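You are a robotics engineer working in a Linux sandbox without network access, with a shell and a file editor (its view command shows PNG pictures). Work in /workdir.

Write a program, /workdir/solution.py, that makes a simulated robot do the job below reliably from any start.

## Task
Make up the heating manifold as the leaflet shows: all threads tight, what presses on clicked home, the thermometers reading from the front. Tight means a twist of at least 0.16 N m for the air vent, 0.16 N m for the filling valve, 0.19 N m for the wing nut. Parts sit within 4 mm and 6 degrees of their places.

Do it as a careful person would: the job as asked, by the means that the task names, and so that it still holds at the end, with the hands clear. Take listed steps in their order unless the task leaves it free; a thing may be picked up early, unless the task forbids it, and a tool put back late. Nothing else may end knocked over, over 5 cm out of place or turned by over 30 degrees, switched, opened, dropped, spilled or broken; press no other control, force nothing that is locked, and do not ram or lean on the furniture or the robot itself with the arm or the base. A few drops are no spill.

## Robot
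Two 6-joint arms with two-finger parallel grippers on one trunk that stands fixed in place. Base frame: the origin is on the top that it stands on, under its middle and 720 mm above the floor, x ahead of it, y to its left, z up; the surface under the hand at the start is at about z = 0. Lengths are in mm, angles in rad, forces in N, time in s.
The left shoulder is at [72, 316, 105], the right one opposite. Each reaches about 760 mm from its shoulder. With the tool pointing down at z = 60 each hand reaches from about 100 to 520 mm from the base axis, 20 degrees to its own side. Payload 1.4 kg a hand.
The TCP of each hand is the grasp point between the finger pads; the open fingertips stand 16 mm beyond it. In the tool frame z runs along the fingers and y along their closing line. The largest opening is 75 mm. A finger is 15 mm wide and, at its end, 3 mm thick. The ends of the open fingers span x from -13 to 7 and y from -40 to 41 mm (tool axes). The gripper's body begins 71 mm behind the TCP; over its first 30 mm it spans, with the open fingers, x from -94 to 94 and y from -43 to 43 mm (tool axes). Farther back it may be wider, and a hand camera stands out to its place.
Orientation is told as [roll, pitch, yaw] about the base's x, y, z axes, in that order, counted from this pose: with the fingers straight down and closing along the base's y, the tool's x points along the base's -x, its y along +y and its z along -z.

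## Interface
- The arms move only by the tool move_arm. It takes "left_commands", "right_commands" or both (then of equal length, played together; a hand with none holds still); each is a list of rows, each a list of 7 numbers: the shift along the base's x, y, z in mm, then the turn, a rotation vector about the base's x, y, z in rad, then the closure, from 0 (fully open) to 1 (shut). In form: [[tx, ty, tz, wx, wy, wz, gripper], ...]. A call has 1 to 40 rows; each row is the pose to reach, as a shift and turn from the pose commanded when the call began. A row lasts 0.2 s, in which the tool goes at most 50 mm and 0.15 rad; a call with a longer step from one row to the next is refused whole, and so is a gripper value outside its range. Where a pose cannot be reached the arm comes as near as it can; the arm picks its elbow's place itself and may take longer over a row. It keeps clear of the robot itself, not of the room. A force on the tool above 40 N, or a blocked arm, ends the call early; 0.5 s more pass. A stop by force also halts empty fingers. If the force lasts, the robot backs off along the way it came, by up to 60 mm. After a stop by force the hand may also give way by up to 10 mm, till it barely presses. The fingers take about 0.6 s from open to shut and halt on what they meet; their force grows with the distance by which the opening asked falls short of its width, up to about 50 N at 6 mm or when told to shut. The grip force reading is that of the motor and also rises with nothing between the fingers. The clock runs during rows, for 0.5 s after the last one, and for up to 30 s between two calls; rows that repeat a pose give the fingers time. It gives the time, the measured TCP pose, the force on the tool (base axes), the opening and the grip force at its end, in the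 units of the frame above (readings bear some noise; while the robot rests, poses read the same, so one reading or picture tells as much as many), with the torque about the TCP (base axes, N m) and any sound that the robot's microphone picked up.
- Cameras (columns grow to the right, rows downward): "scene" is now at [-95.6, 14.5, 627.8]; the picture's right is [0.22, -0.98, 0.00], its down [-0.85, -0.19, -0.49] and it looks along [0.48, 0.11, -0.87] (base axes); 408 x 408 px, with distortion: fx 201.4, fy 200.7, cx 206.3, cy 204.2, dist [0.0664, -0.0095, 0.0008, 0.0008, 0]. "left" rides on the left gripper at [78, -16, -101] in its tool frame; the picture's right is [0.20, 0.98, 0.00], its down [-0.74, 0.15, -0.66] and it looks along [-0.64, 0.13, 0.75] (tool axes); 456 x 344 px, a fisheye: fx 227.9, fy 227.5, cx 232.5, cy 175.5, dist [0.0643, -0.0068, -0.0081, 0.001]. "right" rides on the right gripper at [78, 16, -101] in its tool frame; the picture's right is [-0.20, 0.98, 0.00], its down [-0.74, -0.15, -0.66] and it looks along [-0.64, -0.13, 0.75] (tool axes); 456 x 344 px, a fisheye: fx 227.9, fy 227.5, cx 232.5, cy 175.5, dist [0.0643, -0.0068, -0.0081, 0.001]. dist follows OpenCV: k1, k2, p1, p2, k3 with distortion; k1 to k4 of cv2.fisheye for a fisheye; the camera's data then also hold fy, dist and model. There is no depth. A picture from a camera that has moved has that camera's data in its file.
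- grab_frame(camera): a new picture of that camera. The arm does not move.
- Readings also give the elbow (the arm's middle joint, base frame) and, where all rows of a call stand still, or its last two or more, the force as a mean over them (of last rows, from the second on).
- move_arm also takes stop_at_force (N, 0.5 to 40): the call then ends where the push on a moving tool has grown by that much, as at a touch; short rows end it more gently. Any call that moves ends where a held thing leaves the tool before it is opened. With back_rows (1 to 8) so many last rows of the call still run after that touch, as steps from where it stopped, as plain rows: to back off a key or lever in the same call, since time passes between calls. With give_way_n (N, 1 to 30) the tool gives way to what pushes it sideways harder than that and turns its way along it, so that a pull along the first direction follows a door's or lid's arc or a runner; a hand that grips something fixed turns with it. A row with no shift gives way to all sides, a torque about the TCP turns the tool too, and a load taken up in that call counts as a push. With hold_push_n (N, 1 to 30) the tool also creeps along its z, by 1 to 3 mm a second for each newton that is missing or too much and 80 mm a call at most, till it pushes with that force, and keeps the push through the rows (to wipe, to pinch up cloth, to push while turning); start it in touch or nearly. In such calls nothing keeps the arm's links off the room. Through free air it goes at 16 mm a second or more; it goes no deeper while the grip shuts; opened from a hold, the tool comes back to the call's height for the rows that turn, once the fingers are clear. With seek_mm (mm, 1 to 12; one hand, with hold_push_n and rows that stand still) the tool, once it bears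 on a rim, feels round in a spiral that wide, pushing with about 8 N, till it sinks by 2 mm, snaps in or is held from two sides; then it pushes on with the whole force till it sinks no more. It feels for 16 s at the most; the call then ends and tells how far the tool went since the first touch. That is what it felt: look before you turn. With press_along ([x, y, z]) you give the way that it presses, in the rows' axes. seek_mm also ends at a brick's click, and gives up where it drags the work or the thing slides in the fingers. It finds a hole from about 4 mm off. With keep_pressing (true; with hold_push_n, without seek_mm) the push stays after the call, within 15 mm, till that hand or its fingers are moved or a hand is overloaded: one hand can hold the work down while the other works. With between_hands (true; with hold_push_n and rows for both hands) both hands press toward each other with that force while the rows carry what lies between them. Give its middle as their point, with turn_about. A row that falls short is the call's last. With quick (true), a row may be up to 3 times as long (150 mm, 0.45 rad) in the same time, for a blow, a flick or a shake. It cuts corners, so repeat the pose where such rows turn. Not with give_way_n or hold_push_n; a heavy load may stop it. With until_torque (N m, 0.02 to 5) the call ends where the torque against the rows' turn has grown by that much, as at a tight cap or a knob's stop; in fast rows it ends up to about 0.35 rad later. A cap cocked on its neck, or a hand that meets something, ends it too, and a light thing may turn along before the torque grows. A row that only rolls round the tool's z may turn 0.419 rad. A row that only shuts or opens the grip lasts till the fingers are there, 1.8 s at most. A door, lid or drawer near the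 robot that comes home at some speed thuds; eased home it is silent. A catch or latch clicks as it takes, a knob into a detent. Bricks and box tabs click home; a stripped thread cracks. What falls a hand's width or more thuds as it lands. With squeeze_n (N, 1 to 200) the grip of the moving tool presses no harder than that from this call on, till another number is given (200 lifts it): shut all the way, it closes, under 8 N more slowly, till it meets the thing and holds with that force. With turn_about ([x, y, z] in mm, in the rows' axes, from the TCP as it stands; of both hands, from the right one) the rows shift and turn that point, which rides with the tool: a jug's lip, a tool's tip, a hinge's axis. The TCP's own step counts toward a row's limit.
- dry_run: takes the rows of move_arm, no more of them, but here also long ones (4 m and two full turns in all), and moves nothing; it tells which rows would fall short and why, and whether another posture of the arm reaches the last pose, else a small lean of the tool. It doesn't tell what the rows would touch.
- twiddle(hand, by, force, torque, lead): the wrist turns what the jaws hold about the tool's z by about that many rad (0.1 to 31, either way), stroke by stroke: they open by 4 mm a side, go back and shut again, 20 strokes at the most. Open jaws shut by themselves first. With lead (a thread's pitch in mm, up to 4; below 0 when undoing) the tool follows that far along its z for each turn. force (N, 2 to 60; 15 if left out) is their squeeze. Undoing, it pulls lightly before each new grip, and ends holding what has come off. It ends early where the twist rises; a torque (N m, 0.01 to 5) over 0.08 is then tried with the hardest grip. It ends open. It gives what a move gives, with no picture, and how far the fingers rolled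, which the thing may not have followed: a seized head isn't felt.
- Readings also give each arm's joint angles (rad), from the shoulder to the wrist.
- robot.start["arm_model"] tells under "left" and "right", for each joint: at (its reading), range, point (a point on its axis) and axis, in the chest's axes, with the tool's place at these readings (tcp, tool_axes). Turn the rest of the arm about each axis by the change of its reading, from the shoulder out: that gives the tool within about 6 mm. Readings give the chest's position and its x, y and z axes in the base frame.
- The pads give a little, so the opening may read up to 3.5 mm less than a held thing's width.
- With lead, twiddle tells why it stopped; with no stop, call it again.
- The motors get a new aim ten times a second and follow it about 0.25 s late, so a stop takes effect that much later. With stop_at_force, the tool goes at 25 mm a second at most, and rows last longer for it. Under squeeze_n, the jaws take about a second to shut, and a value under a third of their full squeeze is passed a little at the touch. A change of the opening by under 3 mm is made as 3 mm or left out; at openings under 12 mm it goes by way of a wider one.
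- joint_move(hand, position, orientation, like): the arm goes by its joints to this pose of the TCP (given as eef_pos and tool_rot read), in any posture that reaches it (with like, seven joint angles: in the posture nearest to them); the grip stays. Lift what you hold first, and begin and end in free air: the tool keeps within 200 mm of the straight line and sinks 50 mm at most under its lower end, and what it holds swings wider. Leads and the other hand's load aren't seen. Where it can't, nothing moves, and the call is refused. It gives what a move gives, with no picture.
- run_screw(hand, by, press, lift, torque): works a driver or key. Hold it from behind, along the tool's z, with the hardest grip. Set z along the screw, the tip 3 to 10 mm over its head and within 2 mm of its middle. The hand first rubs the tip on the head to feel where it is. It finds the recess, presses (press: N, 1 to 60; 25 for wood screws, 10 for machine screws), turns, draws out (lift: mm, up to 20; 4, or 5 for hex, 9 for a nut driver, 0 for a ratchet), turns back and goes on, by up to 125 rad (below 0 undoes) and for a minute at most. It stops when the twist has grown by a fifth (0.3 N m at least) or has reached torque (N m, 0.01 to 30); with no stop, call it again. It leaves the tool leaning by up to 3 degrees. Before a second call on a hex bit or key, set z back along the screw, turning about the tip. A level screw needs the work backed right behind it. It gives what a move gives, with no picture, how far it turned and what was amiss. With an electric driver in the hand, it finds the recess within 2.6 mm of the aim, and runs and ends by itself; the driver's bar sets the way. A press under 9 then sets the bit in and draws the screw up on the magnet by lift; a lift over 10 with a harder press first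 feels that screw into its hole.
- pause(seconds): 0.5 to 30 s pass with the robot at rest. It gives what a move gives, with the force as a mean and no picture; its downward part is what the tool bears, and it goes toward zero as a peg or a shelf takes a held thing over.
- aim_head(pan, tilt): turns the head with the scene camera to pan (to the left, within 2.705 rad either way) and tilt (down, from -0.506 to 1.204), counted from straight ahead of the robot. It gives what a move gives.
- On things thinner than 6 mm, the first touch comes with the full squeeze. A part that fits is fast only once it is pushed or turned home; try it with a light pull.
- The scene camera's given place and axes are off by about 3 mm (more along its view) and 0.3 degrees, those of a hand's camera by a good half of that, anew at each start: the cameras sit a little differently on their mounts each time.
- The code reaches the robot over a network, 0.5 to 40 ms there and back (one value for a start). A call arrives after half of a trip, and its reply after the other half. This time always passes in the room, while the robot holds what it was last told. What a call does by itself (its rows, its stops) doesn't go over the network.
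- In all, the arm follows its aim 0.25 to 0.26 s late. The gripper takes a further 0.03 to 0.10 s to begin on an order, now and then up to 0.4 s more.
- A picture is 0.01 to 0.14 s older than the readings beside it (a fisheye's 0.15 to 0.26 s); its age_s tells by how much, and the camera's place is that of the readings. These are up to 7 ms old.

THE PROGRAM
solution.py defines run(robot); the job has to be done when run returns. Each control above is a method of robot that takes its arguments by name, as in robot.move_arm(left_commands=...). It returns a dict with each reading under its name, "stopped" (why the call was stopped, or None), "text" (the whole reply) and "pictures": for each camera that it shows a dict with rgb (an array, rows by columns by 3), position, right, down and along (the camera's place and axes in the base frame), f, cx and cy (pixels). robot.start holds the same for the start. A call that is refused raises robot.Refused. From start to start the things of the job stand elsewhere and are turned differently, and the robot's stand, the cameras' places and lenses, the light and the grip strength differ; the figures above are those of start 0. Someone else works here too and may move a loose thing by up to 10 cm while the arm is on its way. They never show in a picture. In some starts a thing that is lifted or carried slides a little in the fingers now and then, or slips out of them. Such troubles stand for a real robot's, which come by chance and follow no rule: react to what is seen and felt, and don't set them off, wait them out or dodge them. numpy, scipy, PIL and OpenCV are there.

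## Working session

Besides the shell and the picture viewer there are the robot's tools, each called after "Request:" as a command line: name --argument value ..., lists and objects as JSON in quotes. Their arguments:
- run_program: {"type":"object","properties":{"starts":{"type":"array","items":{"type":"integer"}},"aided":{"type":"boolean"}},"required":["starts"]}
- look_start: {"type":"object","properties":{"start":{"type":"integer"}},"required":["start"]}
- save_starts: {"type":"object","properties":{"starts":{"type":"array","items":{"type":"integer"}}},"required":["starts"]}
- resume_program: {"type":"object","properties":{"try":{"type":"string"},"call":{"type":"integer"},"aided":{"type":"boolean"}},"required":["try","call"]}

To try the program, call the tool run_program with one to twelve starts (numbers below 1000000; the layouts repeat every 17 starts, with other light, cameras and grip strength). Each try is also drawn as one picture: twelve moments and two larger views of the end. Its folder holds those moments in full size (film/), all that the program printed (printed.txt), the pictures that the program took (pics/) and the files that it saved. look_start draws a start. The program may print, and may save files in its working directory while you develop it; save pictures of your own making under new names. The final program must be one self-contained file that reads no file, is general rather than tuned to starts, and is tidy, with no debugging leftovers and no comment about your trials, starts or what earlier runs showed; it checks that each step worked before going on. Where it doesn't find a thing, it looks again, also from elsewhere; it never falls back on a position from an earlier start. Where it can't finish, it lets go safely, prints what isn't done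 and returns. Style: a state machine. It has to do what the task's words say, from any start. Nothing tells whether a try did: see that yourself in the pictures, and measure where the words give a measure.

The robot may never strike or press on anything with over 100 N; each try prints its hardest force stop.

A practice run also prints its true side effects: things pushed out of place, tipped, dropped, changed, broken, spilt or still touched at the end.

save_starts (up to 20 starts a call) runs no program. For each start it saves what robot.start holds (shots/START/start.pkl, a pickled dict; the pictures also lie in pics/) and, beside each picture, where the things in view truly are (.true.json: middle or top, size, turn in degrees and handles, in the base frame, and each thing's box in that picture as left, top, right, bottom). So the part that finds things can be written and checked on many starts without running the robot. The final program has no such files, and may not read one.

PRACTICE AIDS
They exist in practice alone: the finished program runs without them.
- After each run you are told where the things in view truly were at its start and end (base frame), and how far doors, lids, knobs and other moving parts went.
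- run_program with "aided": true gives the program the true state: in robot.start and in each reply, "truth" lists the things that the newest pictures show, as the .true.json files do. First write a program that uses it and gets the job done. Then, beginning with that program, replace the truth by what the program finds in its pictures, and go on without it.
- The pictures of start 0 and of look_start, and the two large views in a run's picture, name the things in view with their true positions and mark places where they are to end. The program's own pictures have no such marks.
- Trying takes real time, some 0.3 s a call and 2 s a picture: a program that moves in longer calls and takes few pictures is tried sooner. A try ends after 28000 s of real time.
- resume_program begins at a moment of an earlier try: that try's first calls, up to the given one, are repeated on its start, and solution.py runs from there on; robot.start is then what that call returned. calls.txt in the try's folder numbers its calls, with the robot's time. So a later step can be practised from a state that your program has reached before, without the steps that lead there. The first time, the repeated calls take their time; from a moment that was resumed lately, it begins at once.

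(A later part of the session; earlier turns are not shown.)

```bash
cd /workdir; cat src/g_room.py
```

```text
# ------------------------------------------------------------------------- what is known of the bench

HEAD_POST = np.array([(0.0, 0.0, 0.0), (-96.0, 14.0, 628.0)])
PARKED = np.array([-1.0, -0.15, 1.25, 1.1, pi / 2, 0.0])


class Body:
    """A thing on the bench. A part has a kind, and a place once it sits on the manifold."""

    def __init__(self, shape, T, kind=None, merit=0.0):
        self.shape, self.pose, self.kind, self.merit = shape, T, kind, merit
        self.place = self.picture = self.fit = None
        self.views, self.failures = [], []

    @property
    def middle(self):
        return apply(self.pose, self.kind.middle)

    @property
    def rest(self):
        return self.kind.rests[-1 if abs(self.pose[2, 2]) < 0.7 else 0]

    def overlaps(self, other):
        points = apply(inverse(self.pose) @ other.pose, other.kind.skin[0])
        return (self.shape.distance(points, 5.0) < 3).mean() > 0.22 or length(self.middle - other.middle) < 18

    def settled(self, eye):
        """Its pose, levelled and slid along the line of sight from eye till it rests on the bench."""
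        rest, ray = self.rest, self.middle - eye
        middle = apply(rest, self.kind.middle)
        axis = 0 if rest is self.kind.rests[0] else 2
        yaw = heading(self.pose[:3, axis]) - heading(rest[:3, axis])
        return shift(*(eye + ray * (middle[2] - eye[2]) / ray[2])) @ spin(EZ, yaw) @ shift(*-middle) @ rest


def in_camera(picture, bodies):
    return [(body.shape, inverse(picture.pose) @ body.pose) for body in bodies]


def segment_distance(p, a, b):
    t = np.clip(((p - a) * (b - a)).sum(-1) / ((b - a) ** 2).sum(-1), 0, 1)
    return np.linalg.norm(p - a - t[..., None] * (b - a), axis=-1)


class Sweep:
    """A picture made ready for searching: a grid of rays, and which of them no known body accounts for."""

    def __init__(self, picture, bodies):
        self.picture, self.pitch = picture, 3 if picture.fisheye else 1
        self.uv = np.stack(np.meshgrid(*[np.arange(0, n, self.pitch) for n in picture.size]), -1)
        self.rays = picture.rays(self.uv.reshape(-1, 2))
        self.open = picture.inside(self.uv)
        self.hide(picture.hand + in_camera(picture, bodies))

    def hide(self, bodies):
        index = np.nonzero(self.open.ravel())[0]
        self.open.ravel()[index[first_hit(bodies, self.rays[index])[1] >= 0]] = False

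    def shows(self, uv):
        x, y = (np.clip(np.rint(uv[..., k] / self.pitch).astype(int), 0, self.open.shape[1 - k] - 1) for k in (0, 1))
        return self.open[y, x]

    def spots(self, colour, height, wanted, pitch):
        """Places on the bench where a point at this height would show in this colour."""
        picture = self.picture
        rays = self.rays[(self.open & (picture.suit(self.uv, colour) > 0.45)).ravel()] @ picture.pose[:3, :3].T
        rays = rays[rays[:, 2] < -0.35]
        p = picture.pose[:3, 3] + rays * (height - picture.pose[2, 3]) / rays[:, 2:]
        return np.unique(np.rint(p[wanted(p)] * (1, 1, 0) / pitch), axis=0) * pitch

    def scores(self, skin, T, spots):
        """For a shape at T above each spot: the area that shows in the right colours, and its share of all."""
        picture, (point, normal, colour, area) = self.picture, skin
        point, normal, camera = apply(T, point), normal @ T[:3, :3].T, inverse(picture.pose)
        facing = unit(picture.pose[:3, 3] - spots) @ normal.T
        centre = apply(camera, spots).astype(np.float32)[:, None]
        uv, rim = (picture.pixels(centre + (p @ camera[:3, :3].T).astype(np.float32)) for p in (point, point + 5 * normal))
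        front = np.maximum(facing, 0) * (colour != ANY)
        right = (front * self.shows(uv) * (2 * picture.suit(uv, colour) - 1)).sum(1)
        spill = ((np.abs(facing) < 0.3) * self.shows(rim) * picture.suit(rim, colour)).sum(1)
        return (right - 0.5 * spill) * area, right / (front.sum(1) + 1e-6)

    def guesses(self, skin, rest, key, colour, yaws, wanted, pitch=5.0, count=6, apart=20.0):
        """The likeliest poses of a shape that rests in this way, by colour alone; two headings for each place."""
        key = apply(rest, key)
        spots = self.spots(colour, key[2], wanted, pitch)
        if not len(spots):
            return []
        turns = [spin(EZ, yaw) @ shift(-key[0], -key[1]) @ rest for yaw in yaws]
        if len(spots) > 60 and len(turns) > 1:
            rough = [column[::4] for column in skin[:3]] + [skin[3]]
            best = np.max([self.scores(rough, T, spots)[0] for T in turns], 0)
            spots = spots[np.argsort(-best)[:max(60, 25 * count)]]
        score, share = np.array([self.scores(skin, T, spots) for T in turns]).transpose(1, 0, 2)
        found = []
        for _ in range(count):
            turn, spot = np.unravel_index(np.argmax(score), score.shape)
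            if score[turn, spot] <= 0:
                break
            near = np.linalg.norm(spots - spots[spot], axis=1) < apart
            other = np.where(np.outer(np.abs(wrap(yaws - yaws[turn])) > 1, near), score, -np.inf)
            pairs = [(turn, spot), np.unravel_index(np.argmax(other), score.shape)]
            pairs = pairs[:1 + (other.max() > 0.5 * score[turn, spot])]
            found += [shift(*spots[s]) @ turns[t] for t, s in pairs if share[t, s] > 0.12]
            score[:, near] = -np.inf
        return found

    def parts(self, kind, wanted, bodies, count=6, floor=0.0):
        """Parts of this kind that the picture may show, the most convincing first."""
        picture, found = self.picture, []
        others = picture.hand + in_camera(picture, bodies)
        for rest, (key, colour) in itertools.product(kind.rests, kind.keys):
            span = pi if len(kind.turns) == 2 else 2 * pi
            yaws = np.arange(0, span, min(pi / 12, 12 / kind.size.max()))
            yaws = yaws[:1] if kind.round and rest is kind.rests[0] else yaws
            for T in self.guesses(kind.skin, shift(z=floor) @ rest, key, colour, yaws, wanted, count=count):
                part = self.measure(kind, T, others, spans=(7, 4, 2.5, 2) if picture.fisheye else (3, 2, 1.5))
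                if part.merit > 0.12:
                    found.append(part)
        return sorted(found, key=lambda part: -part.merit)

    def measure(self, kind, T, others, spans):
        """The part fitted to the picture from the resting pose T on, with a merit from 0 to 1."""
        picture = self.picture
        roll = 0.2 if abs(T[2, 2]) < 0.5 else 0.01
        along = unit(np.cross(np.cross(EZ, T[:3, 2]), EZ)) if roll > 0.1 else EX
        axes = picture.pose[:3, :3].T @ np.array([along, np.cross(EZ, along), EZ]).T
        T = inverse(picture.pose) @ T
        prior = information([12, 12, 2.0, roll, 0.015, 0.3], axes, T[:3, :3] @ kind.middle)
        fit = fit_edges(picture, kind.shape, T, prior, others, spans=spans)
        T = kind.levelled(picture.pose @ fit.pose)
        spot = T[None, :3, 3] * (1, 1, 0)
        share = self.scores(kind.skin, shift(*-spot[0]) @ T, spot)[1][0]
        for patch in kind.patches:
            share *= 0.15 + 0.85 * ramp(self.scores(patch, shift(*-spot[0]) @ T, spot)[1][0], -0.7, -0.1)
        part = Body(kind.shape, T, kind, fit.support ** 2 * math.sqrt(max(share, 0)) * min(1.0, fit.count / 18))
        part.picture, part.fit = picture, fit
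        return part


def colour_share(picture, kind, T, others):
    """How well what shows of a part at T (camera axes) suits its colours, and how much of it shows."""
    point, normal, colour, _ = kind.skin
    p = apply(T, point)
    front, uv = np.maximum(-(unit(p) * (normal @ T[:3, :3].T)).sum(1), 0) * (colour != ANY), picture.pixels(p)
    shown = front * picture.inside(uv) * (first_hit([(kind.shape, T)] + others, unit(p))[0] > np.linalg.norm(p, axis=1) - 1.5)
    return shown @ picture.suit(uv, colour) / (shown.sum() + 1e-6), shown.sum() / front.sum()


def dial_heading(picture, T):
    """The pose of a thermometer, turned so that its x axis points to the top of the dial, and how clear that is."""
    r, a = np.meshgrid(np.arange(2, 16.1, 0.5), np.radians(np.arange(360)), indexing='ij')
    x, y = r * np.cos(a), r * np.sin(a)
    p = apply(inverse(picture.pose) @ T, np.stack([x, y, 0 * x + 26.1], -1))
    seen = first_hit(picture.hand, unit(p.reshape(-1, 3)))[0].reshape(r.shape) > np.linalg.norm(p, axis=-1)
    light = picture.colour_at(picture.pixels(p)).min(-1)
    ink = np.clip(1 - light / np.median(light, 1, keepdims=True), 0, 0.5) * seen
    ticks = (r > 12.5) * (np.abs(wrap(a)) < 2.3) * np.exp(-(r * wrap(a, pi / 6)) ** 2)
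    text = np.exp(-((x + 9) / 3.3) ** 4 - (y / 4.8) ** 4)
    needle = (r < 10.5) * np.exp(-(r * wrap(a - 1.49)) ** 2)
    marks = (2 * ticks + 0.5 * text + needle) * np.sqrt(r)
    marks, ink = (v - v.mean(1, keepdims=True) for v in (marks, ink * np.sqrt(r)))
    match = np.fft.irfft((np.fft.rfft(ink) * np.fft.rfft(marks).conj()).sum(0)) / (length(ink) * length(marks) + 1e-9)
    return T @ spin(EZ, np.radians(np.argmax(match))), float(match.max())


class Room:
    """The plate, the leaflet, the parts and the two arms, and how much room they leave."""

    def __init__(self, arms):
        self.arms, self.parts = arms, []
        self.plate = self.leaflet = None

    def bodies(self, without=None):
        carried = [arm.load for arm in self.arms]
        return [body for body in [self.plate, self.leaflet] + self.parts
                if body is not None and body is not without and body not in carried]

    def gap(self, points, without=None, reach=45.0, bench=True):
        """Distance of points from the bench and what stands on it."""
        gap = np.minimum(points[:, 2], reach) if bench else np.full(len(points), reach)
        for body in self.bodies(without):
            radius = length(body.shape.high - body.shape.low) / 2 + reach
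            centre = apply(body.pose, (body.shape.high + body.shape.low) / 2)
            near = np.nonzero(((points - centre) ** 2).sum(1) < radius ** 2)[0]
            if len(near):
                gap[near] = np.minimum(gap[near], body.shape.distance(apply(inverse(body.pose), points[near]), reach))
        return gap

    def robot_gap(self, arm, points, centres):
        """Distance of points (n, m, 3) from the head's post, the arm's own base and upper arm, and the other arm."""
        shoulder, elbow = centres[:, None, 0], centres[:, None, 1]
        limbs = [(*HEAD_POST, 48), (shoulder, elbow, 32), (shoulder, shoulder + EZ, 36)]
        for other in self.arms:
            limbs.append((arm_base(other.hand) * (1, 1, 0), arm_base(other.hand) * (1, 1, 0.6), 48))
            if other is not arm:
                T, chain = other.tool(PARKED, links=True)
                chain = [*chain, T[:3, 3]]
                limbs += [(a, b, r) for a, b, r in zip(chain, chain[1:], (70, 55, 45, 125))]
        return np.min([segment_distance(points, a, b) - r for a, b, r in limbs], 0)

    def clearance(self, arm, q, opening, without=None, load=None, tips=0.0):
        """For each posture in q, the least gap between the arm, with its load (points, tool axes), and all else.

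        tips is allowed in addition between the fingers and the bench top.
        """
        if not len(q):
            return np.zeros(0)
        T, centres = arm.tool(q, links=True)
        balls = hand_balls(arm.hand, round(opening))
        if load is not None:
            balls = np.vstack([balls, np.c_[load, np.zeros(len(load))]])
        points, radius = apply(T, balls[:, :3]), balls[:, 3]
        own = (self.robot_gap(arm, points, centres) - radius).min(1)
        t = np.array([0.3, 0.6, 1.0])[:, None]
        links = np.concatenate([centres[:, 1:2] + t * (centres[:, 2:3] - centres[:, 1:2]), centres[:, 3:]], 1)
        own = np.minimum(own, (segment_distance(links, *HEAD_POST) - 85).min(1))
        points, radius = np.concatenate([points, links], 1), np.r_[radius, np.full(4, 36.0)]
        gap = self.gap(points.reshape(-1, 3), without, 55.0).reshape(len(q), -1)
        gap = np.where((gap == points[..., 2]) & (radius == 0), gap + tips, gap)
        return np.minimum(own, (gap - radius).min(1))

    def on_bench(self, p):
        """Which points lie where a loose part could be, within the arms' reach and before the leaflet."""
        flat = p[:, :2]
        reach = np.min([np.linalg.norm(flat - arm_base(hand)[:2], axis=1) for hand in SIDE], 0)
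        ok = (reach < 730) & (reach > 60) & (flat[:, 0] > 40) & (np.abs(flat[:, 1]) < 720)
        if self.leaflet is not None:
            local = apply(inverse(self.leaflet.pose), p)
            ok &= (local[:, 0] < 0) | (np.abs(local[:, 1]) > 211)
        return ok & (np.linalg.norm(flat, axis=1) > 60)

    def add(self, found):
        """Takes in newly seen parts; of two that claim the same room, the more convincing one stays."""
        for part in found:
            rivals = [other for other in self.parts if other.overlaps(part) or part.overlaps(other)]
            twin = next((other for other in rivals if other.kind is part.kind and other.rest is part.rest), part)
            part.views = twin.views
            if part.merit > 0.6 and part.kind.size.max() < 120 and all(view is not part.picture for view, _ in part.views):
                part.views.append((part.picture, apply(part.fit.pose, part.kind.middle)))
            if all(other.place is None and other.merit < part.merit for other in rivals):
                self.parts = [other for other in self.parts if other not in rivals] + [part]

    def keep_best(self):
        """Forgets the least convincing parts of each kind of which too many were seen."""
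        ranked = sorted(self.parts, key=lambda part: (part.place is None, -part.merit))
        self.parts = [part for kind in KINDS.values() for part in [p for p in ranked if p.kind is kind][:kind.count]]
```

```bash
cd /workdir; cat src/b_shape.py src/d_vision.py; cat dev/lg.sh dev/fake.py
```

```text
# --------------------------------------------------------------------------------------- solid models

WOOD, RED, BLUE, BRASS, WHITE, DARK, STEEL, GREY, HAND, HOLE, ANY = range(11)
SIDES = 24


class Solid:
    """A convex piece of one colour, spanned by two rings of corners."""

    def __init__(self, low, high, colour, edges=True):
        self.low, self.high = np.array(low, float), np.array(high, float)
        self.colour, self.edges = colour, edges and colour != ANY

    def moved(self, T):
        return Solid(apply(T, self.low), apply(T, self.high), self.colour, self.edges)

    def planes(self):
        low, high = self.low, self.high
        low2, high2 = np.roll(low, -1, 0), np.roll(high, -1, 0)
        normal = unit(np.vstack([np.cross(high2 - low, high - low2),
                                 np.cross(low, low2).sum(0), np.cross(high, high2).sum(0)]))
        on = np.vstack([(low + low2 + high + high2) / 4, low.mean(0), high.mean(0)])
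        normal *= np.sign((normal * (on - on.mean(0))).sum(1))[:, None]
        return normal, (normal * on).sum(1)


def box(x0, x1, y0, y1, z0, z1, colour, edges=True):
    ring = [(x0, y0), (x1, y0), (x1, y1), (x0, y1)]
    return Solid([(x, y, z0) for x, y in ring], [(x, y, z1) for x, y in ring], colour, edges=edges)


def barrel(r, z0, z1, colour, top=None, x=0.0, y=0.0, sides=SIDES, edges=True):
    a = 2 * pi * np.arange(sides) / sides
    grow = 1.005 if sides > 8 else 1.0
    rings = [np.c_[x + k * grow * np.cos(a), y + k * grow * np.sin(a), np.full(sides, z)]
             for k, z in ((r, z0), (r if top is None else top, z1))]
    return Solid(*rings, colour, edges)


def prism(corners, axis, start, end, colour):
    """The polygon with these corners, drawn out along one of the three axes."""
    return Solid(*[np.insert(np.array(corners, float), axis, at, 1) for at in (start, end)], colour)


def chamfered(a, b, c):
    return np.array([(a, b - c), (a - c, b), (c - a, b), (-a, b - c), (-a, c - b), (c - a, -b), (a - c, -b), (a, c - b)])


def moved(solids, T):
    return [s.moved(T) for s in solids]


class Shape:
    """A set of solids, prepared for ray casting, distance queries and edge fitting."""

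    def __init__(self, solids, spacing=2.0):
        self.solids, self.spacing = solids, spacing
        self.colour = np.array([s.colour for s in solids], int)
        self.normal = np.zeros((len(solids), SIDES + 2, 3))
        self.offset = np.full((len(solids), SIDES + 2), 1e6)
        self.centre, self.radius = np.zeros((len(solids), 3)), np.zeros(len(solids))
        for i, s in enumerate(solids):
            normal, offset = s.planes()
            self.normal[i, :len(normal)], self.offset[i, :len(normal)] = normal, offset
            corners = np.vstack([s.low, s.high])
            self.centre[i] = corners.mean(0)
            self.radius[i] = np.linalg.norm(corners - self.centre[i], axis=1).max()
        self.corners = np.vstack([np.vstack([s.low, s.high]) for s in solids])
        self.low, self.high = self.corners.min(0), self.corners.max(0)
        self._edges = None

    def edges(self):
        """Points along all edges: place, direction, the two faces' normals and the solid's number."""
        if self._edges is None:
            out = []
            for i, s in enumerate(self.solids):
                if not s.edges:
                    continue
                n, face = len(s.low), self.normal[i]
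                k = np.arange(n)
                a = np.vstack([s.low, s.high, s.low])
                b = np.vstack([np.roll(s.low, -1, 0), np.roll(s.high, -1, 0), s.high])
                second = np.r_[np.full(n, n), np.full(n, n + 1), (k - 1) % n]
                count = np.maximum(1, np.round(np.linalg.norm(b - a, axis=1) / self.spacing)).astype(int)
                e = np.repeat(np.arange(3 * n), count)
                t = (np.arange(len(e)) - np.repeat(np.cumsum(count) - count, count) + 0.5) / count[e]
                out.append((a[e] + t[:, None] * (b - a)[e], unit(b - a)[e], face[e % n], face[second[e]],
                            np.full(len(e), i)))
            self._edges = [np.concatenate(column) for column in zip(*out)]
        return self._edges

    def skin(self, count, numbers=None):
        """Points spread evenly over the surface (of these solids), with their normals, colours and the area of each."""
        faces = []
        for number in range(len(self.solids)) if numbers is None else numbers:
            s, normal = self.solids[number], self.normal[number]
            k, low, high = np.arange(len(s.low)), s.low, s.high
            low2, high2 = np.roll(low, -1, 0), np.roll(high, -1, 0)
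            triangles = ((low, low2, high), (high, high2, low2),
                         (low, low2, 0 * low + low.mean(0)), (high, high2, 0 * high + high.mean(0)))
            faces.append((np.concatenate([np.stack(t, 1) for t in triangles]),
                          normal[np.r_[k, k, 0 * k + len(k), 0 * k + len(k) + 1]], np.full(4 * len(k), s.colour)))
        corner, normal, colour = (np.concatenate(column) for column in zip(*faces))
        area = np.linalg.norm(np.cross(corner[:, 1] - corner[:, 0], corner[:, 2] - corner[:, 0]), axis=1) / 2
        face = np.searchsorted(np.cumsum(area), (np.arange(count) + 0.5) / count * area.sum())
        point = np.einsum('nk,nkj->nj', np.random.default_rng(0).dirichlet(np.ones(3), count), corner[face])
        outer = self.distance(point + 0.03 * normal[face]) > 0.015
        return point[outer], normal[face[outer]], colour[face[outer]], area.sum() / count

    def cast(self, origin, rays):
        """Distance to, and number of, the first solid that each unit ray meets (inf and -1 for none)."""
        to = self.centre - origin
        ray, solid = np.nonzero((to * to).sum(1) - np.maximum(rays @ to.T, 0) ** 2 < self.radius ** 2)
        depth, hit = np.full(len(rays), np.inf), np.full(len(rays), -1)
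        if len(ray):
            rate = np.einsum('pfk,pk->pf', self.normal[solid], rays[ray]) + 1e-12
            t = (self.offset - self.normal @ origin)[solid] / rate
            enter, leave = np.where(rate < 0, t, -np.inf).max(1), np.where(rate > 0, t, np.inf).min(1)
            order = np.nonzero((enter < leave) & (enter > 0))[0]
            order = order[np.argsort(-enter[order])]
            depth[ray[order]], hit[ray[order]] = enter[order], solid[order]
        return depth, hit

    def distance(self, points, reach=30.0):
        """Signed distance of each point from the shape, near enough, and at most reach."""
        out = np.full(len(points), reach)
        near = np.nonzero(np.all((points > self.low - reach) & (points < self.high + reach), 1))[0]
        if len(near):
            p = points[near]
            square = (p * p).sum(1)[:, None] - 2 * p @ self.centre.T + (self.centre ** 2).sum(1)
            point, solid = np.nonzero(square < (self.radius + reach) ** 2)
            d = (np.einsum('pfk,pk->pf', self.normal[solid], p[point]) - self.offset[solid]).max(1)
            np.minimum.at(out, near[point], d)
        return out


# --------------------------------------------------------------------------------------------- vision


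class Picture:
    """One camera picture with its lens model and, per pixel, how well it suits each colour."""

    def __init__(self, data):
        self.rgb = np.ascontiguousarray(data['rgb'], np.float32)
        self.fisheye = data.get('model') == 'fisheye'
        self.focal = np.array([data['f'], data.get('fy', data['f'])])
        self.middle = np.array([data['cx'], data['cy']])
        self.dist = np.r_[np.asarray(data.get('dist', []), float), np.zeros(5)]
        u, _, vt = np.linalg.svd(np.array([data['right'], data['down'], data['along']], float).T)
        self.pose = pose(data['position'], u @ vt)
        self.size = np.array(self.rgb.shape[1::-1])
        self.hand, self.arm, self.q, self.opening = [], None, None, None
        self.suits = self._colours()

    def update(self):
        """For a hand's camera: takes its true pose, and that of the hand before it, from what is known of the arm."""
        self.pose = self.arm.tool(self.q) @ self.arm.mount
        self.hand = [(hand_shape(round(self.opening)), inverse(self.arm.mount))]

    def _colours(self):
        r, g, b = np.log(cv2.GaussianBlur(self.rgb, (0, 0), 0.6) + 8).transpose(2, 0, 1)
        u, v, light = r - g, b - g, (r + g + b) / 3
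        wood = (u > 0.07) & (u < 0.32) & (v < -0.06) & (v > -0.36) & (light > 4.4) & (r < 5.55)
        usual = np.median(np.c_[u[wood], v[wood], light[wood]], 0) if wood.sum() > 1500 else (0.17, -0.17, 5.0)
        clipped, yellow = ramp(r, 5.53, 5.56), ramp(v / usual[1], 0.2, 0.5)
        u, v, level = u - usual[0] + 0.17, v - usual[1] - 0.17, usual[2]
        red = ramp(u + 0.35 * np.minimum(v, 0), 0.25, 0.45)
        blue = ramp(v - u, 0.35, 0.6)
        brass = ramp(-v, 0.33, 0.52) * (1 - red)
        plain = np.clip(1 - red - blue - brass, 0, 1)
        warm, dim = np.maximum(ramp(u - v, 0.14, 0.27), clipped * yellow), ramp(level - light, 0.35, 0.7)
        neutral = plain * (1 - warm)
        suits = np.zeros(self.rgb.shape[:2] + (ANY + 1,), np.float32)
        for colour, value in ((WOOD, plain * warm), (RED, red), (BLUE, blue), (BRASS, brass), (STEEL, neutral),
                              (GREY, neutral), (WHITE, neutral * (1 - 0.6 * dim)), (HAND, plain * dim), (HOLE, 0.7),
                              (DARK, neutral * ramp(level - light, 0.1, 0.45))):
            suits[..., colour] = value
        return suits

    def pixels(self, p):
        """Pixels of points given in the camera's axes."""
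        d, x, y, z = self.dist, p[..., 0], p[..., 1], p[..., 2]
        if self.fisheye:
            r = np.hypot(x, y) + 1e-9
            a = np.minimum(np.arctan2(r, z), 1.5)
            s = a * a
            k = a * (1 + s * (d[0] + s * (d[1] + s * (d[2] + s * d[3])))) / r
            x, y = x * k, y * k
        else:
            z = np.maximum(z, 0.45 * np.hypot(x, y))
            x, y = x / z, y / z
            s = x * x + y * y
            k = 1 + s * (d[0] + s * (d[1] + s * d[4]))
            x, y = (x * k + 2 * d[2] * x * y + d[3] * (s + 2 * x * x), y * k + d[2] * (s + 2 * y * y) + 2 * d[3] * x * y)
        return np.stack([x, y], -1) * self.focal + self.middle

    def rays(self, uv):
        """Unit rays, in the camera's axes, through the given pixels."""
        goal = (np.asarray(uv, float) - self.middle) / self.focal
        guess = goal.copy()
        for _ in range(6):
            if self.fisheye:
                a = np.linalg.norm(guess, axis=-1, keepdims=True) + 1e-9
                ray = np.concatenate([guess * np.sin(a) / a, np.cos(a)], -1)
            else:
                ray = unit(np.concatenate([guess, np.ones_like(guess[..., :1])], -1))
            guess += 0.87 * (goal - (self.pixels(ray) - self.middle) / self.focal)
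        return ray

    def inside(self, uv, rim=3):
        ok = np.all((uv > rim) & (uv < self.size - 1 - rim), -1)
        return ok & (np.linalg.norm(uv - self.size / 2, axis=-1) < 246 - rim) if self.fisheye else ok

    def suit(self, uv, colour):
        x, y = (np.clip(np.rint(uv[..., k]).astype(int), 0, self.size[k] - 1) for k in (0, 1))
        return self.suits[y, x, colour]

    def colour_at(self, uv):
        grid = np.ascontiguousarray(uv, np.float32)
        return cv2.remap(self.rgb, grid[..., 0], grid[..., 1], cv2.INTER_LINEAR, borderMode=cv2.BORDER_REPLICATE)


def first_hit(bodies, rays):
    """Depth and colour of what each ray from the camera meets first; bodies are (shape, pose in the camera)."""
    depth, colour = np.full(len(rays), np.inf), np.full(len(rays), -1)
    for shape, T in bodies:
        d, solid = shape.cast(inverse(T)[:3, 3], rays @ T[:3, :3])
        nearer = d < depth
        depth[nearer], colour[nearer] = d[nearer], shape.colour[solid[nearer]]
    return depth, colour


def outline(picture, shape, T, others, ground):
    """The edge points of a shape at T (camera axes) that should show, with the colours inside and outside."""
    point, along, face_a, face_b, solid = shape.edges()
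    sight = point - inverse(T)[:3, 3]
    a, b = (face_a * sight).sum(1), (face_b * sight).sum(1)
    index = np.nonzero(a * b < 0)[0]
    p = apply(T, point[index])
    uv = picture.pixels(p)
    tangent = picture.pixels(p + 0.2 * along[index] @ T[:3, :3].T) - uv
    normal = unit(tangent[:, ::-1] * (1, -1))
    outward = unit(np.cross(p, along[index] @ T[:3, :3].T))
    outward *= np.sign((outward * ((face_a + face_b)[index] @ T[:3, :3].T)).sum(1))[:, None]
    normal *= np.sign((normal * (picture.pixels(p + 0.2 * outward) - uv)).sum(1))[:, None]
    reach = np.linalg.norm(p, axis=1)
    density = np.linalg.norm(tangent, axis=1) / 0.2 * shape.spacing
    keep = picture.inside(uv) & (density > 0.25)
    index, p, normal, outward, reach, density = (v[keep] for v in (index, p, normal, outward, reach, density))
    bodies, step = [(shape, T)] + others, outward * (reach / picture.focal[0])[:, None]
    depth, colour = first_hit(bodies, unit(np.concatenate([p - 0.3 * step, p + 0.6 * step, p - 2.2 * step, p + 2.2 * step])))
    depth, colour = depth.reshape(4, -1), colour.reshape(4, -1)
    own = shape.colour[solid[index]]
    colour[colour < 0] = ground
    keep = ((colour[0] == own) & (depth[0] > reach - 6) & (depth[1] > reach - 4) & (colour[1] != own)
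            & (colour[2] == own) & (colour[3] == colour[1]) & (colour[1] != HAND))
    return index[keep], normal[keep], own[keep], colour[1][keep], np.minimum(density[keep] / 3, 1)


def find_edges(picture, uv, normal, inner, outer, span):
    """Along each normal, the offset (pixels) and quality of the colour step that suits the two colours best."""
    offsets = np.arange(-span - 2, span + 2.1, 0.5)
    line = uv[:, None] + offsets[None, :, None] * normal[:, None]
    side = (normal[:, ::-1] * (1, -1))[:, None]
    rgb = (picture.colour_at(line - side) + picture.colour_at(line) + picture.colour_at(line + side)) / 3
    slope = np.linalg.norm(rgb[:, 4:] - rgb[:, :-4], axis=2) + np.linalg.norm(rgb[:, 3:-1] - rgb[:, 1:-3], axis=2)
    left, mid, right = slope[:, 1:-3], slope[:, 2:-2], slope[:, 3:-1]
    a, b = picture.suit(line, inner[:, None]), picture.suit(line, outer[:, None])
    evidence = np.clip(np.maximum(a[:, :-8] - a[:, 8:], b[:, 8:] - b[:, :-8]), 0, 1)
    evidence = (0.15 + evidence) * (0.3 + 0.7 * a[:, :-8]) / 1.15
    quality = (mid >= left) * (mid > right) * evidence * mid / (mid + 40)
    centres = offsets[4:-4]
    best = np.argmax(quality * np.exp(-0.5 * (centres / (0.7 * span)) ** 2), 1)
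    rows = np.arange(len(uv))
    left, mid, right = left[rows, best], mid[rows, best], right[rows, best]
    fine = 0.25 * (right - left) / np.maximum(2 * mid - left - right, 1e-6)
    return centres[best] + np.clip(fine, -0.25, 0.25) + 0.15, quality[rows, best]


class Fit:
    """A fitted pose, its covariance, and the share of the model's edges that were found on it."""

    def __init__(self, T, cov, support, count):
        self.pose, self.cov, self.support, self.count = T, cov, support, count


def fit_edges(picture, shape, T, prior, others=(), ground=WOOD, spans=(10, 6, 4, 2.5, 2), anchor=None, riders=()):
    """Fits the pose T (camera axes) of a shape to the picture's edges.

    prior is the information matrix of the step from anchor to the result. others stand still in the camera's
    axes and riders move with the shape; both only hide edges or lie behind them.
    """
    anchor = T if anchor is None else anchor
    fit = Fit(T, np.linalg.inv(prior), 0.0, 0)
    for span in spans:
        around = list(others) + [(s, T @ P) for s, P in riders]
        index, normal, inner, outer, density = outline(picture, shape, T, around, ground)
        if len(index) < 6:
            return Fit(T, fit.cov, 0.0, 0)
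        point = shape.edges()[0][index]
        uv = picture.pixels(apply(T, point))
        offset, quality = find_edges(picture, uv, normal, inner, outer, span)
        found = uv + normal * offset[:, None]
        for scale in (0.6 * span, 0.4 * span, 0.25 * span, 0.25 * span):
            p = apply(T, point)
            uv = picture.pixels(p)
            miss = ((found - uv) * normal).sum(1)
            rate = np.stack([((picture.pixels(p + 0.1 * e) - uv) * normal).sum(1) / 0.1 for e in np.eye(3)], 1)
            J = np.c_[rate, np.cross(p - T[:3, 3], rate)]
            weight = density * quality / (1 + (miss / scale) ** 2) ** 2 / max(0.5, 0.3 * span) ** 2
            cov = np.linalg.inv(J.T @ (J * weight[:, None]) + prior)
            T = nudged(T, cov @ (J.T @ (weight * miss) - prior @ difference(T, anchor)))
        good = (np.abs(miss) < 1.0) & (quality > 0.08)
        fit = Fit(T, cov, float(density @ good / density.sum()), float(density @ good))
        fit.edges = index, normal, found, quality * density, inner, outer
    return fit


def fit_widely(picture, shape, starts, prior, others, spans, anchor=None):
    """The best of the fits from several poses; the first is kept unless another is clearly better."""
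    best = None
    for T in starts:
        fit = fit_edges(picture, shape, T, prior, others, spans=spans, anchor=anchor)
        if best is None or fit.support * fit.count > 1.15 * best.support * best.count:
            best = fit
        if best.support > 0.85 and best.count > 30:
            break
    return best


def information(spread, R=np.eye(3), lever=(0, 0, 0)):
    """Information matrix of a pose whose six spreads are given in the axes R, for the point lever from its origin."""
    B = np.kron(np.eye(2), R.T)
    B[:3, 3:] = R.T @ np.cross(lever, np.eye(3))
    return B.T @ np.diag(1 / np.asarray(spread, float) ** 2) @ B
#!/bin/bash
# lg.sh RUN ST [from to] : compact log
f=$(printf "/workdir/runs/%03d_start%d/log.txt" $1 $2)
awk -v a=${3:-0} -v b=${4:-99999} '/^ *[0-9]+ +[0-9]+ /{n=$2} n>=a && n<=b' $f | grep -v "^  File\|^    [a-z~^]\|^     *[~^]\|^$\|Traceback" | grep -v "! [a-z_]* stops so far[^/]*$" | sed 's/ sd \[.*\] w/ w/; s/  */ /g; s/0\.\([0-9][0-9][0-9]\)/.\1/g' | cut -c1-${W:-170}
"""offline stand-in robot: python3 dev/fake.py START [program]"""
import sys,os,pickle,json,glob,time
sys.path.insert(0,'/workdir/dev')
from tk import *
COL={WOOD:(205,172,140),RED:(190,35,30),BLUE:(40,80,200),BRASS:(200,160,60),WHITE:(235,235,235),DARK:(45,45,48),STEEL:(185,185,188),GREY:(150,150,152),HAND:(35,35,35),HOLE:(120,120,120),ANY:(170,170,170)}
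NAMES={'red-ended bar':'red bar','blue-ended bar':'blue bar'}
def layout(st):
    f=f'/workdir/v/layouts.pkl'
    L=pickle.load(open(f,'rb')) if os.path.exists(f) else {}
    if st%17 in L: return L[st%17]
    from crops import truth
    parts=[]
    for t in truth(st):
        n=NAMES.get(t['name'],t['name'])
        if n not in KINDS: continue
        k=KINDS[n];rest=k.rests[1] if len(k.rests)>1 and abs(t['centre'][2]-k.middle[2])>1.9 or n=='wing nut' else k.rests[0]
        m=apply(rest,k.middle);parts.append((n,shift(t['centre'][0],t['centre'][1])@spin(EZ,np.radians(t['yaw']+90*('bar' in n or 'unit' in n or 'clamp' in n)))@shift(-m[0],-m[1])@rest))
    y={0:55,1:-46,4:-150}[st%17]
    return dict(plate=shift(402,y),leaflet=shift(605,y-20),parts=parts)
class Thing:
    def __init__(s,n,T): s.kind=KINDS[n];s.shape=s.kind.shape;s.pose=T;s.hand=None;s.fixed=False
class Fake:
    class Refused(Exception): pass
    def __init__(s,st):
        s.rng=np.random.default_rng(st);s.s0=pickle.load(open(f'/workdir/shots/{st%17}/start.pkl','rb'));L=layout(st)
        s.things=[Thing(*p[:2]) for p in L['parts']];s.plate=L['plate'];s.fixed=[(Shape(plate_solids()),L['plate']),(LEAFLET,L['leaflet'])]
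        s.t=0;s.pan=0.222;s.arm={}
        for h in SIDE:
            a=Arm(type('R',(),dict(start=s.s0)),h);a.error=USUAL_ERROR+np.r_[s.rng.normal(size=6),np.random.default_rng(st).normal(size=9)]*ERROR_SPREAD*.6
            a.nominal=a.mount;a.mount=nudged(a.mount,s.rng.normal(size=6)*[1.5,1.5,1.5,.002,.002,.002]);a.cmd=forward(h,a.q);a.moment=np.zeros(3);s.arm[h]=a
        s.rays={};s.start=s.reply();s.start['pictures']=s.s0['pictures'];s.clock=time.process_time()
    def reply(s,stopped=None,text=''):
        o=dict(stopped=stopped,text=text,t=s.t)
        for h,a in s.arm.items():
            T=forward(h,a.q);o.update({h+'_eef_pos':T[:3,3].round(1),h+'_tool_rot':np.round(roll_pitch_yaw(T),3),h+'_width':a.width,h+'_force':s.rng.normal(size=3)*.5,h+'_mean force':s.rng.normal(size=3)*.2,h+'_moment':a.moment,h+'_grasp_force':20.0*any(t.hand==h for t in s.things)})
        s.clock=time.process_time();return o
    def think(s): s.t+=min(30,time.process_time()-s.clock)
    def step(s,h,T):
        a=s.arm[h];aim=backward(h,T)
        if leeway(aim)<0: return 'falls short'
        fr=FRICTION+s.rng.normal(size=6)*.003;q=np.clip(a.q,aim-fr,aim+fr);q=np.where(np.abs(aim-a.aim)>1e-3,q,a.q);a.aim=aim
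        a.sense=np.clip(a.sense+(q-a.q)/PLAY,-1,1);a.q=q;a.cmd=T;tool=a.tool()
        for t in s.things:
            if t.hand==h: t.pose=tool@t.held
        P=hand_balls(h,round(a.width));p=apply(tool,P[:,:3]);g=(p[:,2]-P[:,3]).min();w='table'
        for sh,B,n in [(*f,'fixture') for f in s.fixed]+[(t.shape,t.pose,t.kind.name) for t in s.things if t.hand!=h]:
            d=(sh.distance(apply(inverse(B),p),40)-P[:,3]).min()
            if d<g: g,w=d,n
        if g<-1.5: print('   FAKE: %s hand %.1f into %s at t=%.0f'%(h,g,w,s.t))
    def grip(s,h,w):
        a=s.arm[h];tool=a.tool();mine=[t for t in s.things if t.hand==h]
        if mine:
            t=mine[0]
            if w>a.width+1: t.hand=None;a.width=w;s.release(t)
            return
        if w<a.width:
            for t in s.things:
                p=apply(inverse(tool)@t.pose,t.shape.skin(3000)[0]) if length(t.pose[:3,3]-tool[:3,3])<220 else np.zeros((0,3))
                p=p[(p[:,2]<14)&(p[:,2]>-20)&(p[:,0]<7)&(p[:,0]>-3-(14-p[:,2]))&(np.abs(p[:,1])<a.width/2+2)]
                if len(p) and np.ptp(p[:,1])>w:
                    off=(p[:,1].max()+p[:,1].min())/2*(not t.fixed);t.held=shift(y=-off)@inverse(tool)@t.pose;t.hand=h;a.width=np.ptp(p[:,1])-1.5
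                    print('   FAKE: took',t.kind.name,'off %.1f'%off);return
        a.width=w
    def release(s,t):
        P=inverse(s.plate)@t.pose;print('   FAKE: let go',t.kind.name,'at',P[:3,3].round(1),'tilt %.2f'%angle_between(P[:3,2],EZ),'yaw %.2f'%heading(P[:3,0]))
        if abs(P[0,3]-25)<120 and abs(P[1,3])<175: t.fixed=True;return
        if t.pose[2,2]>.9: t.pose=shift(*t.pose[:2,3])@spin(EZ,heading(t.pose[:3,0]))
        else: t.pose[2,3]-=apply(t.pose,t.shape.corners)[:,2].min()
    def move_arm(s,left_commands=None,right_commands=None,**kw):
        s.think();text=''
        for h,rows in (('left',left_commands),('right',right_commands)):
            if rows is None: continue
            rows=np.array(rows,float);assert 1<=len(rows)<=40 and rows[:,6].min()>=0 and rows[:,6].max()<=1
            T0=s.arm[h].cmd;Ts=[T0]+[nudged(T0,r[:6]) for r in rows]
            for A,B in zip(Ts,Ts[1:]):
                d=difference(A,B);assert length(d[:3])<=50 and (length(d[3:])<=.15 or angle_between(A[:3,2],B[:3,2])<.01 and length(d[3:])<=.419),d
            for T,r in zip(Ts[1:],rows):
                s.t+=.2;text=s.step(h,T) or '';s.grip(h,OPEN*(1-r[6]))
                if text: print('   FAKE:',text);break
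        s.t+=.5;return s.reply(None,text)
    def dry_run(s,**kw): return dict(text='every row is in reach')
    def joint_move(s,hand,position,orientation,like=None):
        s.think();s.step(hand,reported_pose({hand+'_eef_pos':position,hand+'_tool_rot':orientation},hand));s.t+=1;return s.reply()
    def pause(s,seconds): s.think();s.t+=seconds;return s.reply()
    def aim_head(s,pan,tilt): s.think();s.pan=pan;s.t+=1;return s.reply()
    def grab_frame(s,camera):
        s.think();d=dict(s.s0['pictures'][camera]);bodies=s.fixed+[(t.shape,t.pose) for t in s.things]
        if camera=='scene':
            C=told=spin(EZ,s.pan-s.s0['head pan, tilt'][0])@Picture(d).pose
        else:
            a=s.arm[camera];C=a.tool()@a.mount;told=forward(camera,a.q)@a.nominal;bodies=bodies+[(hand_shape(round(a.width)),a.tool())]
        if camera not in s.rays:
            p=Picture(d);s.rays[camera]=p.rays(np.stack(np.meshgrid(*[np.arange(n) for n in p.size]),-1).reshape(-1,2))
        rays=s.rays[camera];depth=np.full(len(rays),np.inf);col=np.full(len(rays),WOOD)
        for sh,T in bodies:
            B=inverse(C)@T;c=apply(B,(sh.low+sh.high)/2);r=length(sh.high-sh.low)/2
            i=np.nonzero((c@c-np.maximum(rays@c,0)**2<r*r))[0]
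            dd,cc=first_hit([(sh,B)],rays[i]);m=dd<depth[i];depth[i[m]]=dd[m];col[i[m]]=cc[m]
        im=np.array([COL[k] for k in range(ANY+1)],np.float32)[col].reshape(d['rgb'].shape)
        d.update(rgb=np.clip(cv2.GaussianBlur(im,(0,0),.7)+s.rng.normal(size=im.shape)*2,0,255).astype(np.uint8),position=told[:3,3],right=told[:3,0],down=told[:3,1],along=told[:3,2])
        s.clock=time.process_time();return dict(pictures={camera:d})
if __name__=='__main__':
    import runpy
    st=int(sys.argv[1]);os.makedirs(f'/workdir/v/f{st}',exist_ok=True);os.chdir(f'/workdir/v/f{st}')
    R=Fake(st);runpy.run_path(sys.argv[2] if len(sys.argv)>2 else '/workdir/solution.py')['run'](R)
    print('t',R.t)
    for h,a in R.arm.items(): print('true',h,a.error,a.mount[:3,3])
```

```bash
cd /workdir; cat dev/pv.py dev/rf.py dev/p1.py dev/ed.py dev/sh.py dev/cl.py; grep PROBE runs/014_start0/log.txt | sed 's/left joints.*//; s/  */ /g' | cut -c1-230
```

```text
"""helpers to read a run's logged pictures"""
from tk import *
def records(f):
    f=open(f,'rb');out=[]
    while True:
        try: out.append(pickle.load(f))
        except Exception: return out
def rundir(r,st): return f'/workdir/v/f{st}' if r=='f' else f'/workdir/runs/{int(r):03d}_start{st}'
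def pics(r,st): return records(rundir(r,st)+'/pics.pkl')
def calls(r,st): return records(rundir(r,st)+'/calls.pkl')
def picture(rec):
    d=dict(rec['data']);d['rgb']=cv2.imdecode(d['rgb'],1)[...,::-1];p=Picture(d);p.pose=rec['pose'];p.hand=[(hand_shape(round(rec['width'])),inverse(rec['mount']))];return p
PLATE=Shape(plate_solids(),4)
def bodies_of(state,parts=True):
    B=[Body(PLATE,state['plate']),Body(LEAFLET,state['leaflet'])]
    for n,T,m,place,held in state['parts'] if parts else []:
        if not held: b=Body(KINDS[n].shape,T,KINDS[n],m);b.place=place;B.append(b)
    return B
def shown(rec,state=None,s=1,crop=None):
    p=picture(rec);items=in_camera(p,bodies_of(state or rec['state']))
    if rec['load']: items=[(KINDS[rec['load']].shape,inverse(rec['mount'])@rec['held'])]+items
    return overlay(p,items,s,crop,others=p.hand,allv=True)
"""re-run the manifold / hold fits on logged pictures: rf.py RUN:ST:n ..."""
from pv import *
import logging
exec(open('/workdir/dev/logger.py').read().split("class Spy")[0].replace("open('log.txt', 'w')","sys.stdout"))
import tk,pv
tk.log=log
def setup(rec,st):
    s0=pickle.load(open(f'/workdir/shots/{st%17}/start.pkl','rb'));b=Joining(type('R',(),dict(start=s0)));room=b.room;S=rec['state']
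    room.plate=Body(b.plate,S['plate']);room.leaflet=Body(LEAFLET,S['leaflet']);arm=next(a for a in b.arms if a.hand==rec['hand'])
    for a,x in zip(b.arms,S['arms']): a.error,a.mount,_,a.q=x
    for n,T,m,place,held in S['parts']:
        p=Body(KINDS[n].shape,T,KINDS[n],m);p.place=place;room.parts.append(p)
        if held: arm.load,arm.held=p,rec['held']
    pic=picture(rec);pic.arm=arm;arm.width=rec['width']
    return b,arm,pic
if __name__=='__main__':
    for a in sys.argv[1:]:
        r,st,n=map(int,a.split(':'));rec=next(p for p in pics(r,st) if p['n']==n);b,arm,pic=setup(rec,st);print(a);t=time.time()
        if arm.load: b.measure_hold(arm,pic)
        try: b.sight_manifold(pic,b.room.plate)
        except Trouble as e: print(e)
        print('%.1fs'%(time.time()-t))
"""offline planner test on surveyed layouts"""
from pv import *
def goals(plate):
    G=[('control unit',shift(UNIT_X,0,PLATE_TOP)),('red bar',shift(BAR_X,0,19)),('blue bar',shift(-BAR_X,0,19))]
    G+=[('clamp',shift(0,y,44)) for y in (120,-120)]+[('wing nut',shift(0,y,61)) for y in (120,-120)]
    G+=[('flow meter',shift(BAR_X,y,58)) for y in CIRCUITS]+[('actuator',shift(-BAR_X,y,58)) for y in CIRCUITS]
    G+=[('red thermometer',shift(BAR_X,160,61)),('blue thermometer',shift(-BAR_X,160,61)),('filling valve',shift(-BAR_X,-160,61)),('air vent',shift(BAR_X,-160,61))]
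    return [(n,plate@T) for n,T in G]
def test(st,L):
    s0=pickle.load(open(f'/workdir/shots/{st%17}/start.pkl','rb'));b=Bench(type('R',(),dict(start=s0)));room=b.room
    room.plate=Body(b.plate,L['plate']);room.leaflet=Body(LEAFLET,L['leaflet']);room.parts=[Body(KINDS[p[0]].shape,p[1],KINDS[p[0]],1) for p in L['parts']]
    for a in b.arms: a.q=PARKED.copy()
    out=[]
    for n,goal in goals(L['plate']):
        C=[p for p in room.parts if p.kind.name==n and p.place is None]
        if not C: out.append(n+' none');continue
        part=C[0];txt=n+' (%d,%d)'%tuple(part.middle[:2]);t=time.time()
        for k in range(5):
            m=b.planner.plan(part,goal)
            if m is None: txt+=' FAIL';break
            G=part.kind.grasps[m.number];i,c=b.planner.placing(m.arm,part,m.targets,G,part.kind.widths[m.number],m.final)
            if i is None: txt+=' NOPLACE';break
            txt+=' | %s %.1f t%d>%d'%(m.arm.hand[0],m.cost,np.degrees(np.arccos(-(part.pose@G)[2,2])),np.degrees(np.arccos(-(i@G)[2,2])))+'L'*int(part.kind.loose[m.number]);part.pose=i;part.pose=part.settled(part.middle+EZ)
            if m.final: break
            txt+=' (%d,%d)'%tuple(part.middle[:2])
        part.pose=goal;part.place=1;out.append(txt+' %.0fs'%(time.time()-t))
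    return out
if __name__=='__main__':
    for a in sys.argv[1:]:
        r,st=a.split(':');print(a);print('\n'.join(test(int(st),pickle.load(open(rundir(r,int(st))+'/state.pkl','rb')))))
def sub(f,a,b,n=1):
    f=f if '/' in f else next(p for p in __import__('glob').glob('/workdir/src/*.py') if p.split('/')[-1].startswith(f))
    s=open(f).read(); assert s.count(a)>=1,(f,a); assert n!=1 or s.count(a)==1,('twice',f,a); open(f,'w').write(s.replace(a,b))
def between(f,a,b,new):
    """replace from the start of a up to (not including) b"""
    f=f if '/' in f else next(p for p in __import__('glob').glob('/workdir/src/*.py') if p.split('/')[-1].startswith(f))
    s=open(f).read(); i=s.index(a); j=s.index(b,i+1) if b else len(s); open(f,'w').write(s[:i]+new+s[j:])
"""python3 dev/sh.py RUN ST n1 n2 ... : logged hand pictures with the model drawn in (suffix r = raw)"""
from pv import *
r,st=sys.argv[1],int(sys.argv[2]);P={p['n']:p for p in pics(r,st)};ims=[];lab=[]
S=float(os.environ.get('S',1))
for a in sys.argv[3:]:
    p=P[int(a.rstrip('r'))]
    im=up(picture(p).rgb.astype(np.uint8),S)[::-1,::-1] if a.endswith('r') else shown(p,s=S)
    ims.append(im);lab.append(a)
sheet(ims,int(os.environ.get('C',3)),labels=lab)
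"""python3 dev/cl.py RUN ST from to : calls with joint readings"""
from pv import *
r,st,a,b=sys.argv[1],*map(int,sys.argv[2:5])
for n,k,kw,o in calls(r,st):
    if a<=n<=b and 't' in o:
        h='left' if 'left_commands' in kw or kw.get('hand')=='left' else 'right'
        rows=kw.get(h+'_commands');q=backward(h,reported_pose(o,h))
        print(n,k[:4],h[0],'t%.1f'%o['t'],len(rows) if rows else '',np.round(rows[-1],2)[:3] if rows else '','pos',o[h+'_eef_pos'],'q',q,'F',np.round(o.get(h+'_mean force',o[h+'_force']),1),'w',o[h+'_width'])
 206 120 PROBE [260 -300 25] [100 -300 25] 0 right hand would fall short: row 11, 12, 13, 14, 15, 16, 17, 18, 19, 20, 21, 22, 23, 24, 25, 26, 27, 28, 29, 30, 31, 32, 33, 34 (row 11: the arm would meet the robot's body; short by 8.
 206 121 PROBE [260 -300 25] [100 -300 25] 1.5 right hand would fall short: row 17, 18, 19, 20, 21, 22, 23, 24, 25, 26, 27, 28, 29, 30, 31, 32, 33, 34 (row 17: the arm would meet the robot's body; short by 4.0 mm and 0.0 rad; no c
 206 122 PROBE [260 -300 25] [100 -300 25] -1.5 right hand would fall short: row 17, 18, 19, 20, 21, 22, 23, 24, 25, 26, 27, 28, 29, 30, 31, 32, 33, 34 (row 17: the arm would meet the robot's body; short by 7.0 mm and 0.0 rad; no 
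 206 123 PROBE [260 -300 80] [100 -300 80] 0 right hand would fall short: row 18, 19, 20, 21, 22, 23, 24, 25, 26, 27, 28, 29, 30, 31, 32, 33, 34 (row 18: the arm would meet the robot's body; short by 6.0 mm and 0.0 rad; no clear p
 206 124 PROBE [260 -300 80] [100 -300 80] 1.5 right hand would fall short: row 19, 20, 21, 22, 23, 24, 25, 26, 27, 28, 29, 30, 31, 32, 33, 34 (row 19: the arm would meet the robot's body; short by 5.0 mm and 0.0 rad; no clear pos
 206 125 PROBE [260 -300 80] [100 -300 80] -1.5 right hand would fall short: row 19, 20, 21, 22, 23, 24, 25, 26, 27, 28, 29, 30, 31, 32, 33, 34 (row 19: the arm would meet the robot's body; short by 7.0 mm and 0.0 rad; no clear po
 206 126 PROBE [260 -60 25] [60 -40 25] 1.2 right hand would fall short: row 29, 30, 31, 32, 33, 34 (row 29: the arm would meet the robot's body; short by 4.0 mm and 0.0 rad; no clear posture reaches the last pose from here)
 206 127 PROBE [260 -60 25] [60 -40 25] 2.8 right hand would fall short: row 1, 2, 3, 4, 5, 6, 7, 8, 9, 10, 11, 12, 13, 14, 15, 16, 17, 18, 19, 20, 21, 22, 23, 24, 25, 26, 27, 28, 29, 30, 31, 32, 33, 34 (row 1: joint 4 at its end 
 206 128 PROBE [260 -60 25] [60 -40 25] -0.2 right hand would fall short: row 28, 29, 30, 31, 32, 33, 34 (row 28: the arm would meet the robot's body; short by 4.0 mm and 0.0 rad; no clear posture reaches the last pose from here; 
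 206 129 PROBE [260 -60 90] [60 -40 90] 1.2 right hand would fall short: row 34 (row 34: the arm would meet the robot's body; short by 8.0 mm and 0.0 rad; no clear posture reaches the last pose from here)
 206 130 PROBE [260 -60 90] [60 -40 90] 2.8 right hand would fall short: row 1, 2, 3, 4, 5, 6, 7, 8, 9, 10, 11, 12, 13, 14, 15, 16, 17, 18, 19, 20, 21, 22, 23, 24, 25, 26, 27, 28, 29, 30, 31, 32, 33, 34 (row 1: joint 4 at its end 
 206 131 PROBE [260 -60 90] [60 -40 90] -0.2 right hand would fall short: row 32, 33, 34 (row 32: the arm would meet the robot's body; short by 8.0 mm and 0.0 rad; no clear posture reaches the last pose from here; it does with the
 206 132 PROBE [330 100 30] [150 150 30] 1.2 right hand would fall short: row 1, 2, 3, 4, 5, 6, 7, 8, 9, 10, 11, 12, 13 (row 1: joint 4 at its end (1 is at the shoulder); short by 53.0 mm and 0.157 rad; another posture of the arm 
 206 133 PROBE [330 100 30] [150 150 30] 2.8 right hand would fall short: row 1, 2, 3, 4, 5, 6, 7, 8, 9, 10, 11, 12, 13, 14, 15, 16, 17, 18, 19, 20, 21, 22, 23, 24, 25, 26, 27, 28, 29, 30, 31, 32, 33, 34 (row 1: joint 4 at its end
 206 134 PROBE [330 100 30] [150 150 30] -0.2 right hand would fall short: row 1 (row 1: joint 4 at its end (1 is at the shoulder); short by 36.0 mm and 0.052 rad; another posture of the arm reaches the last pose)
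```

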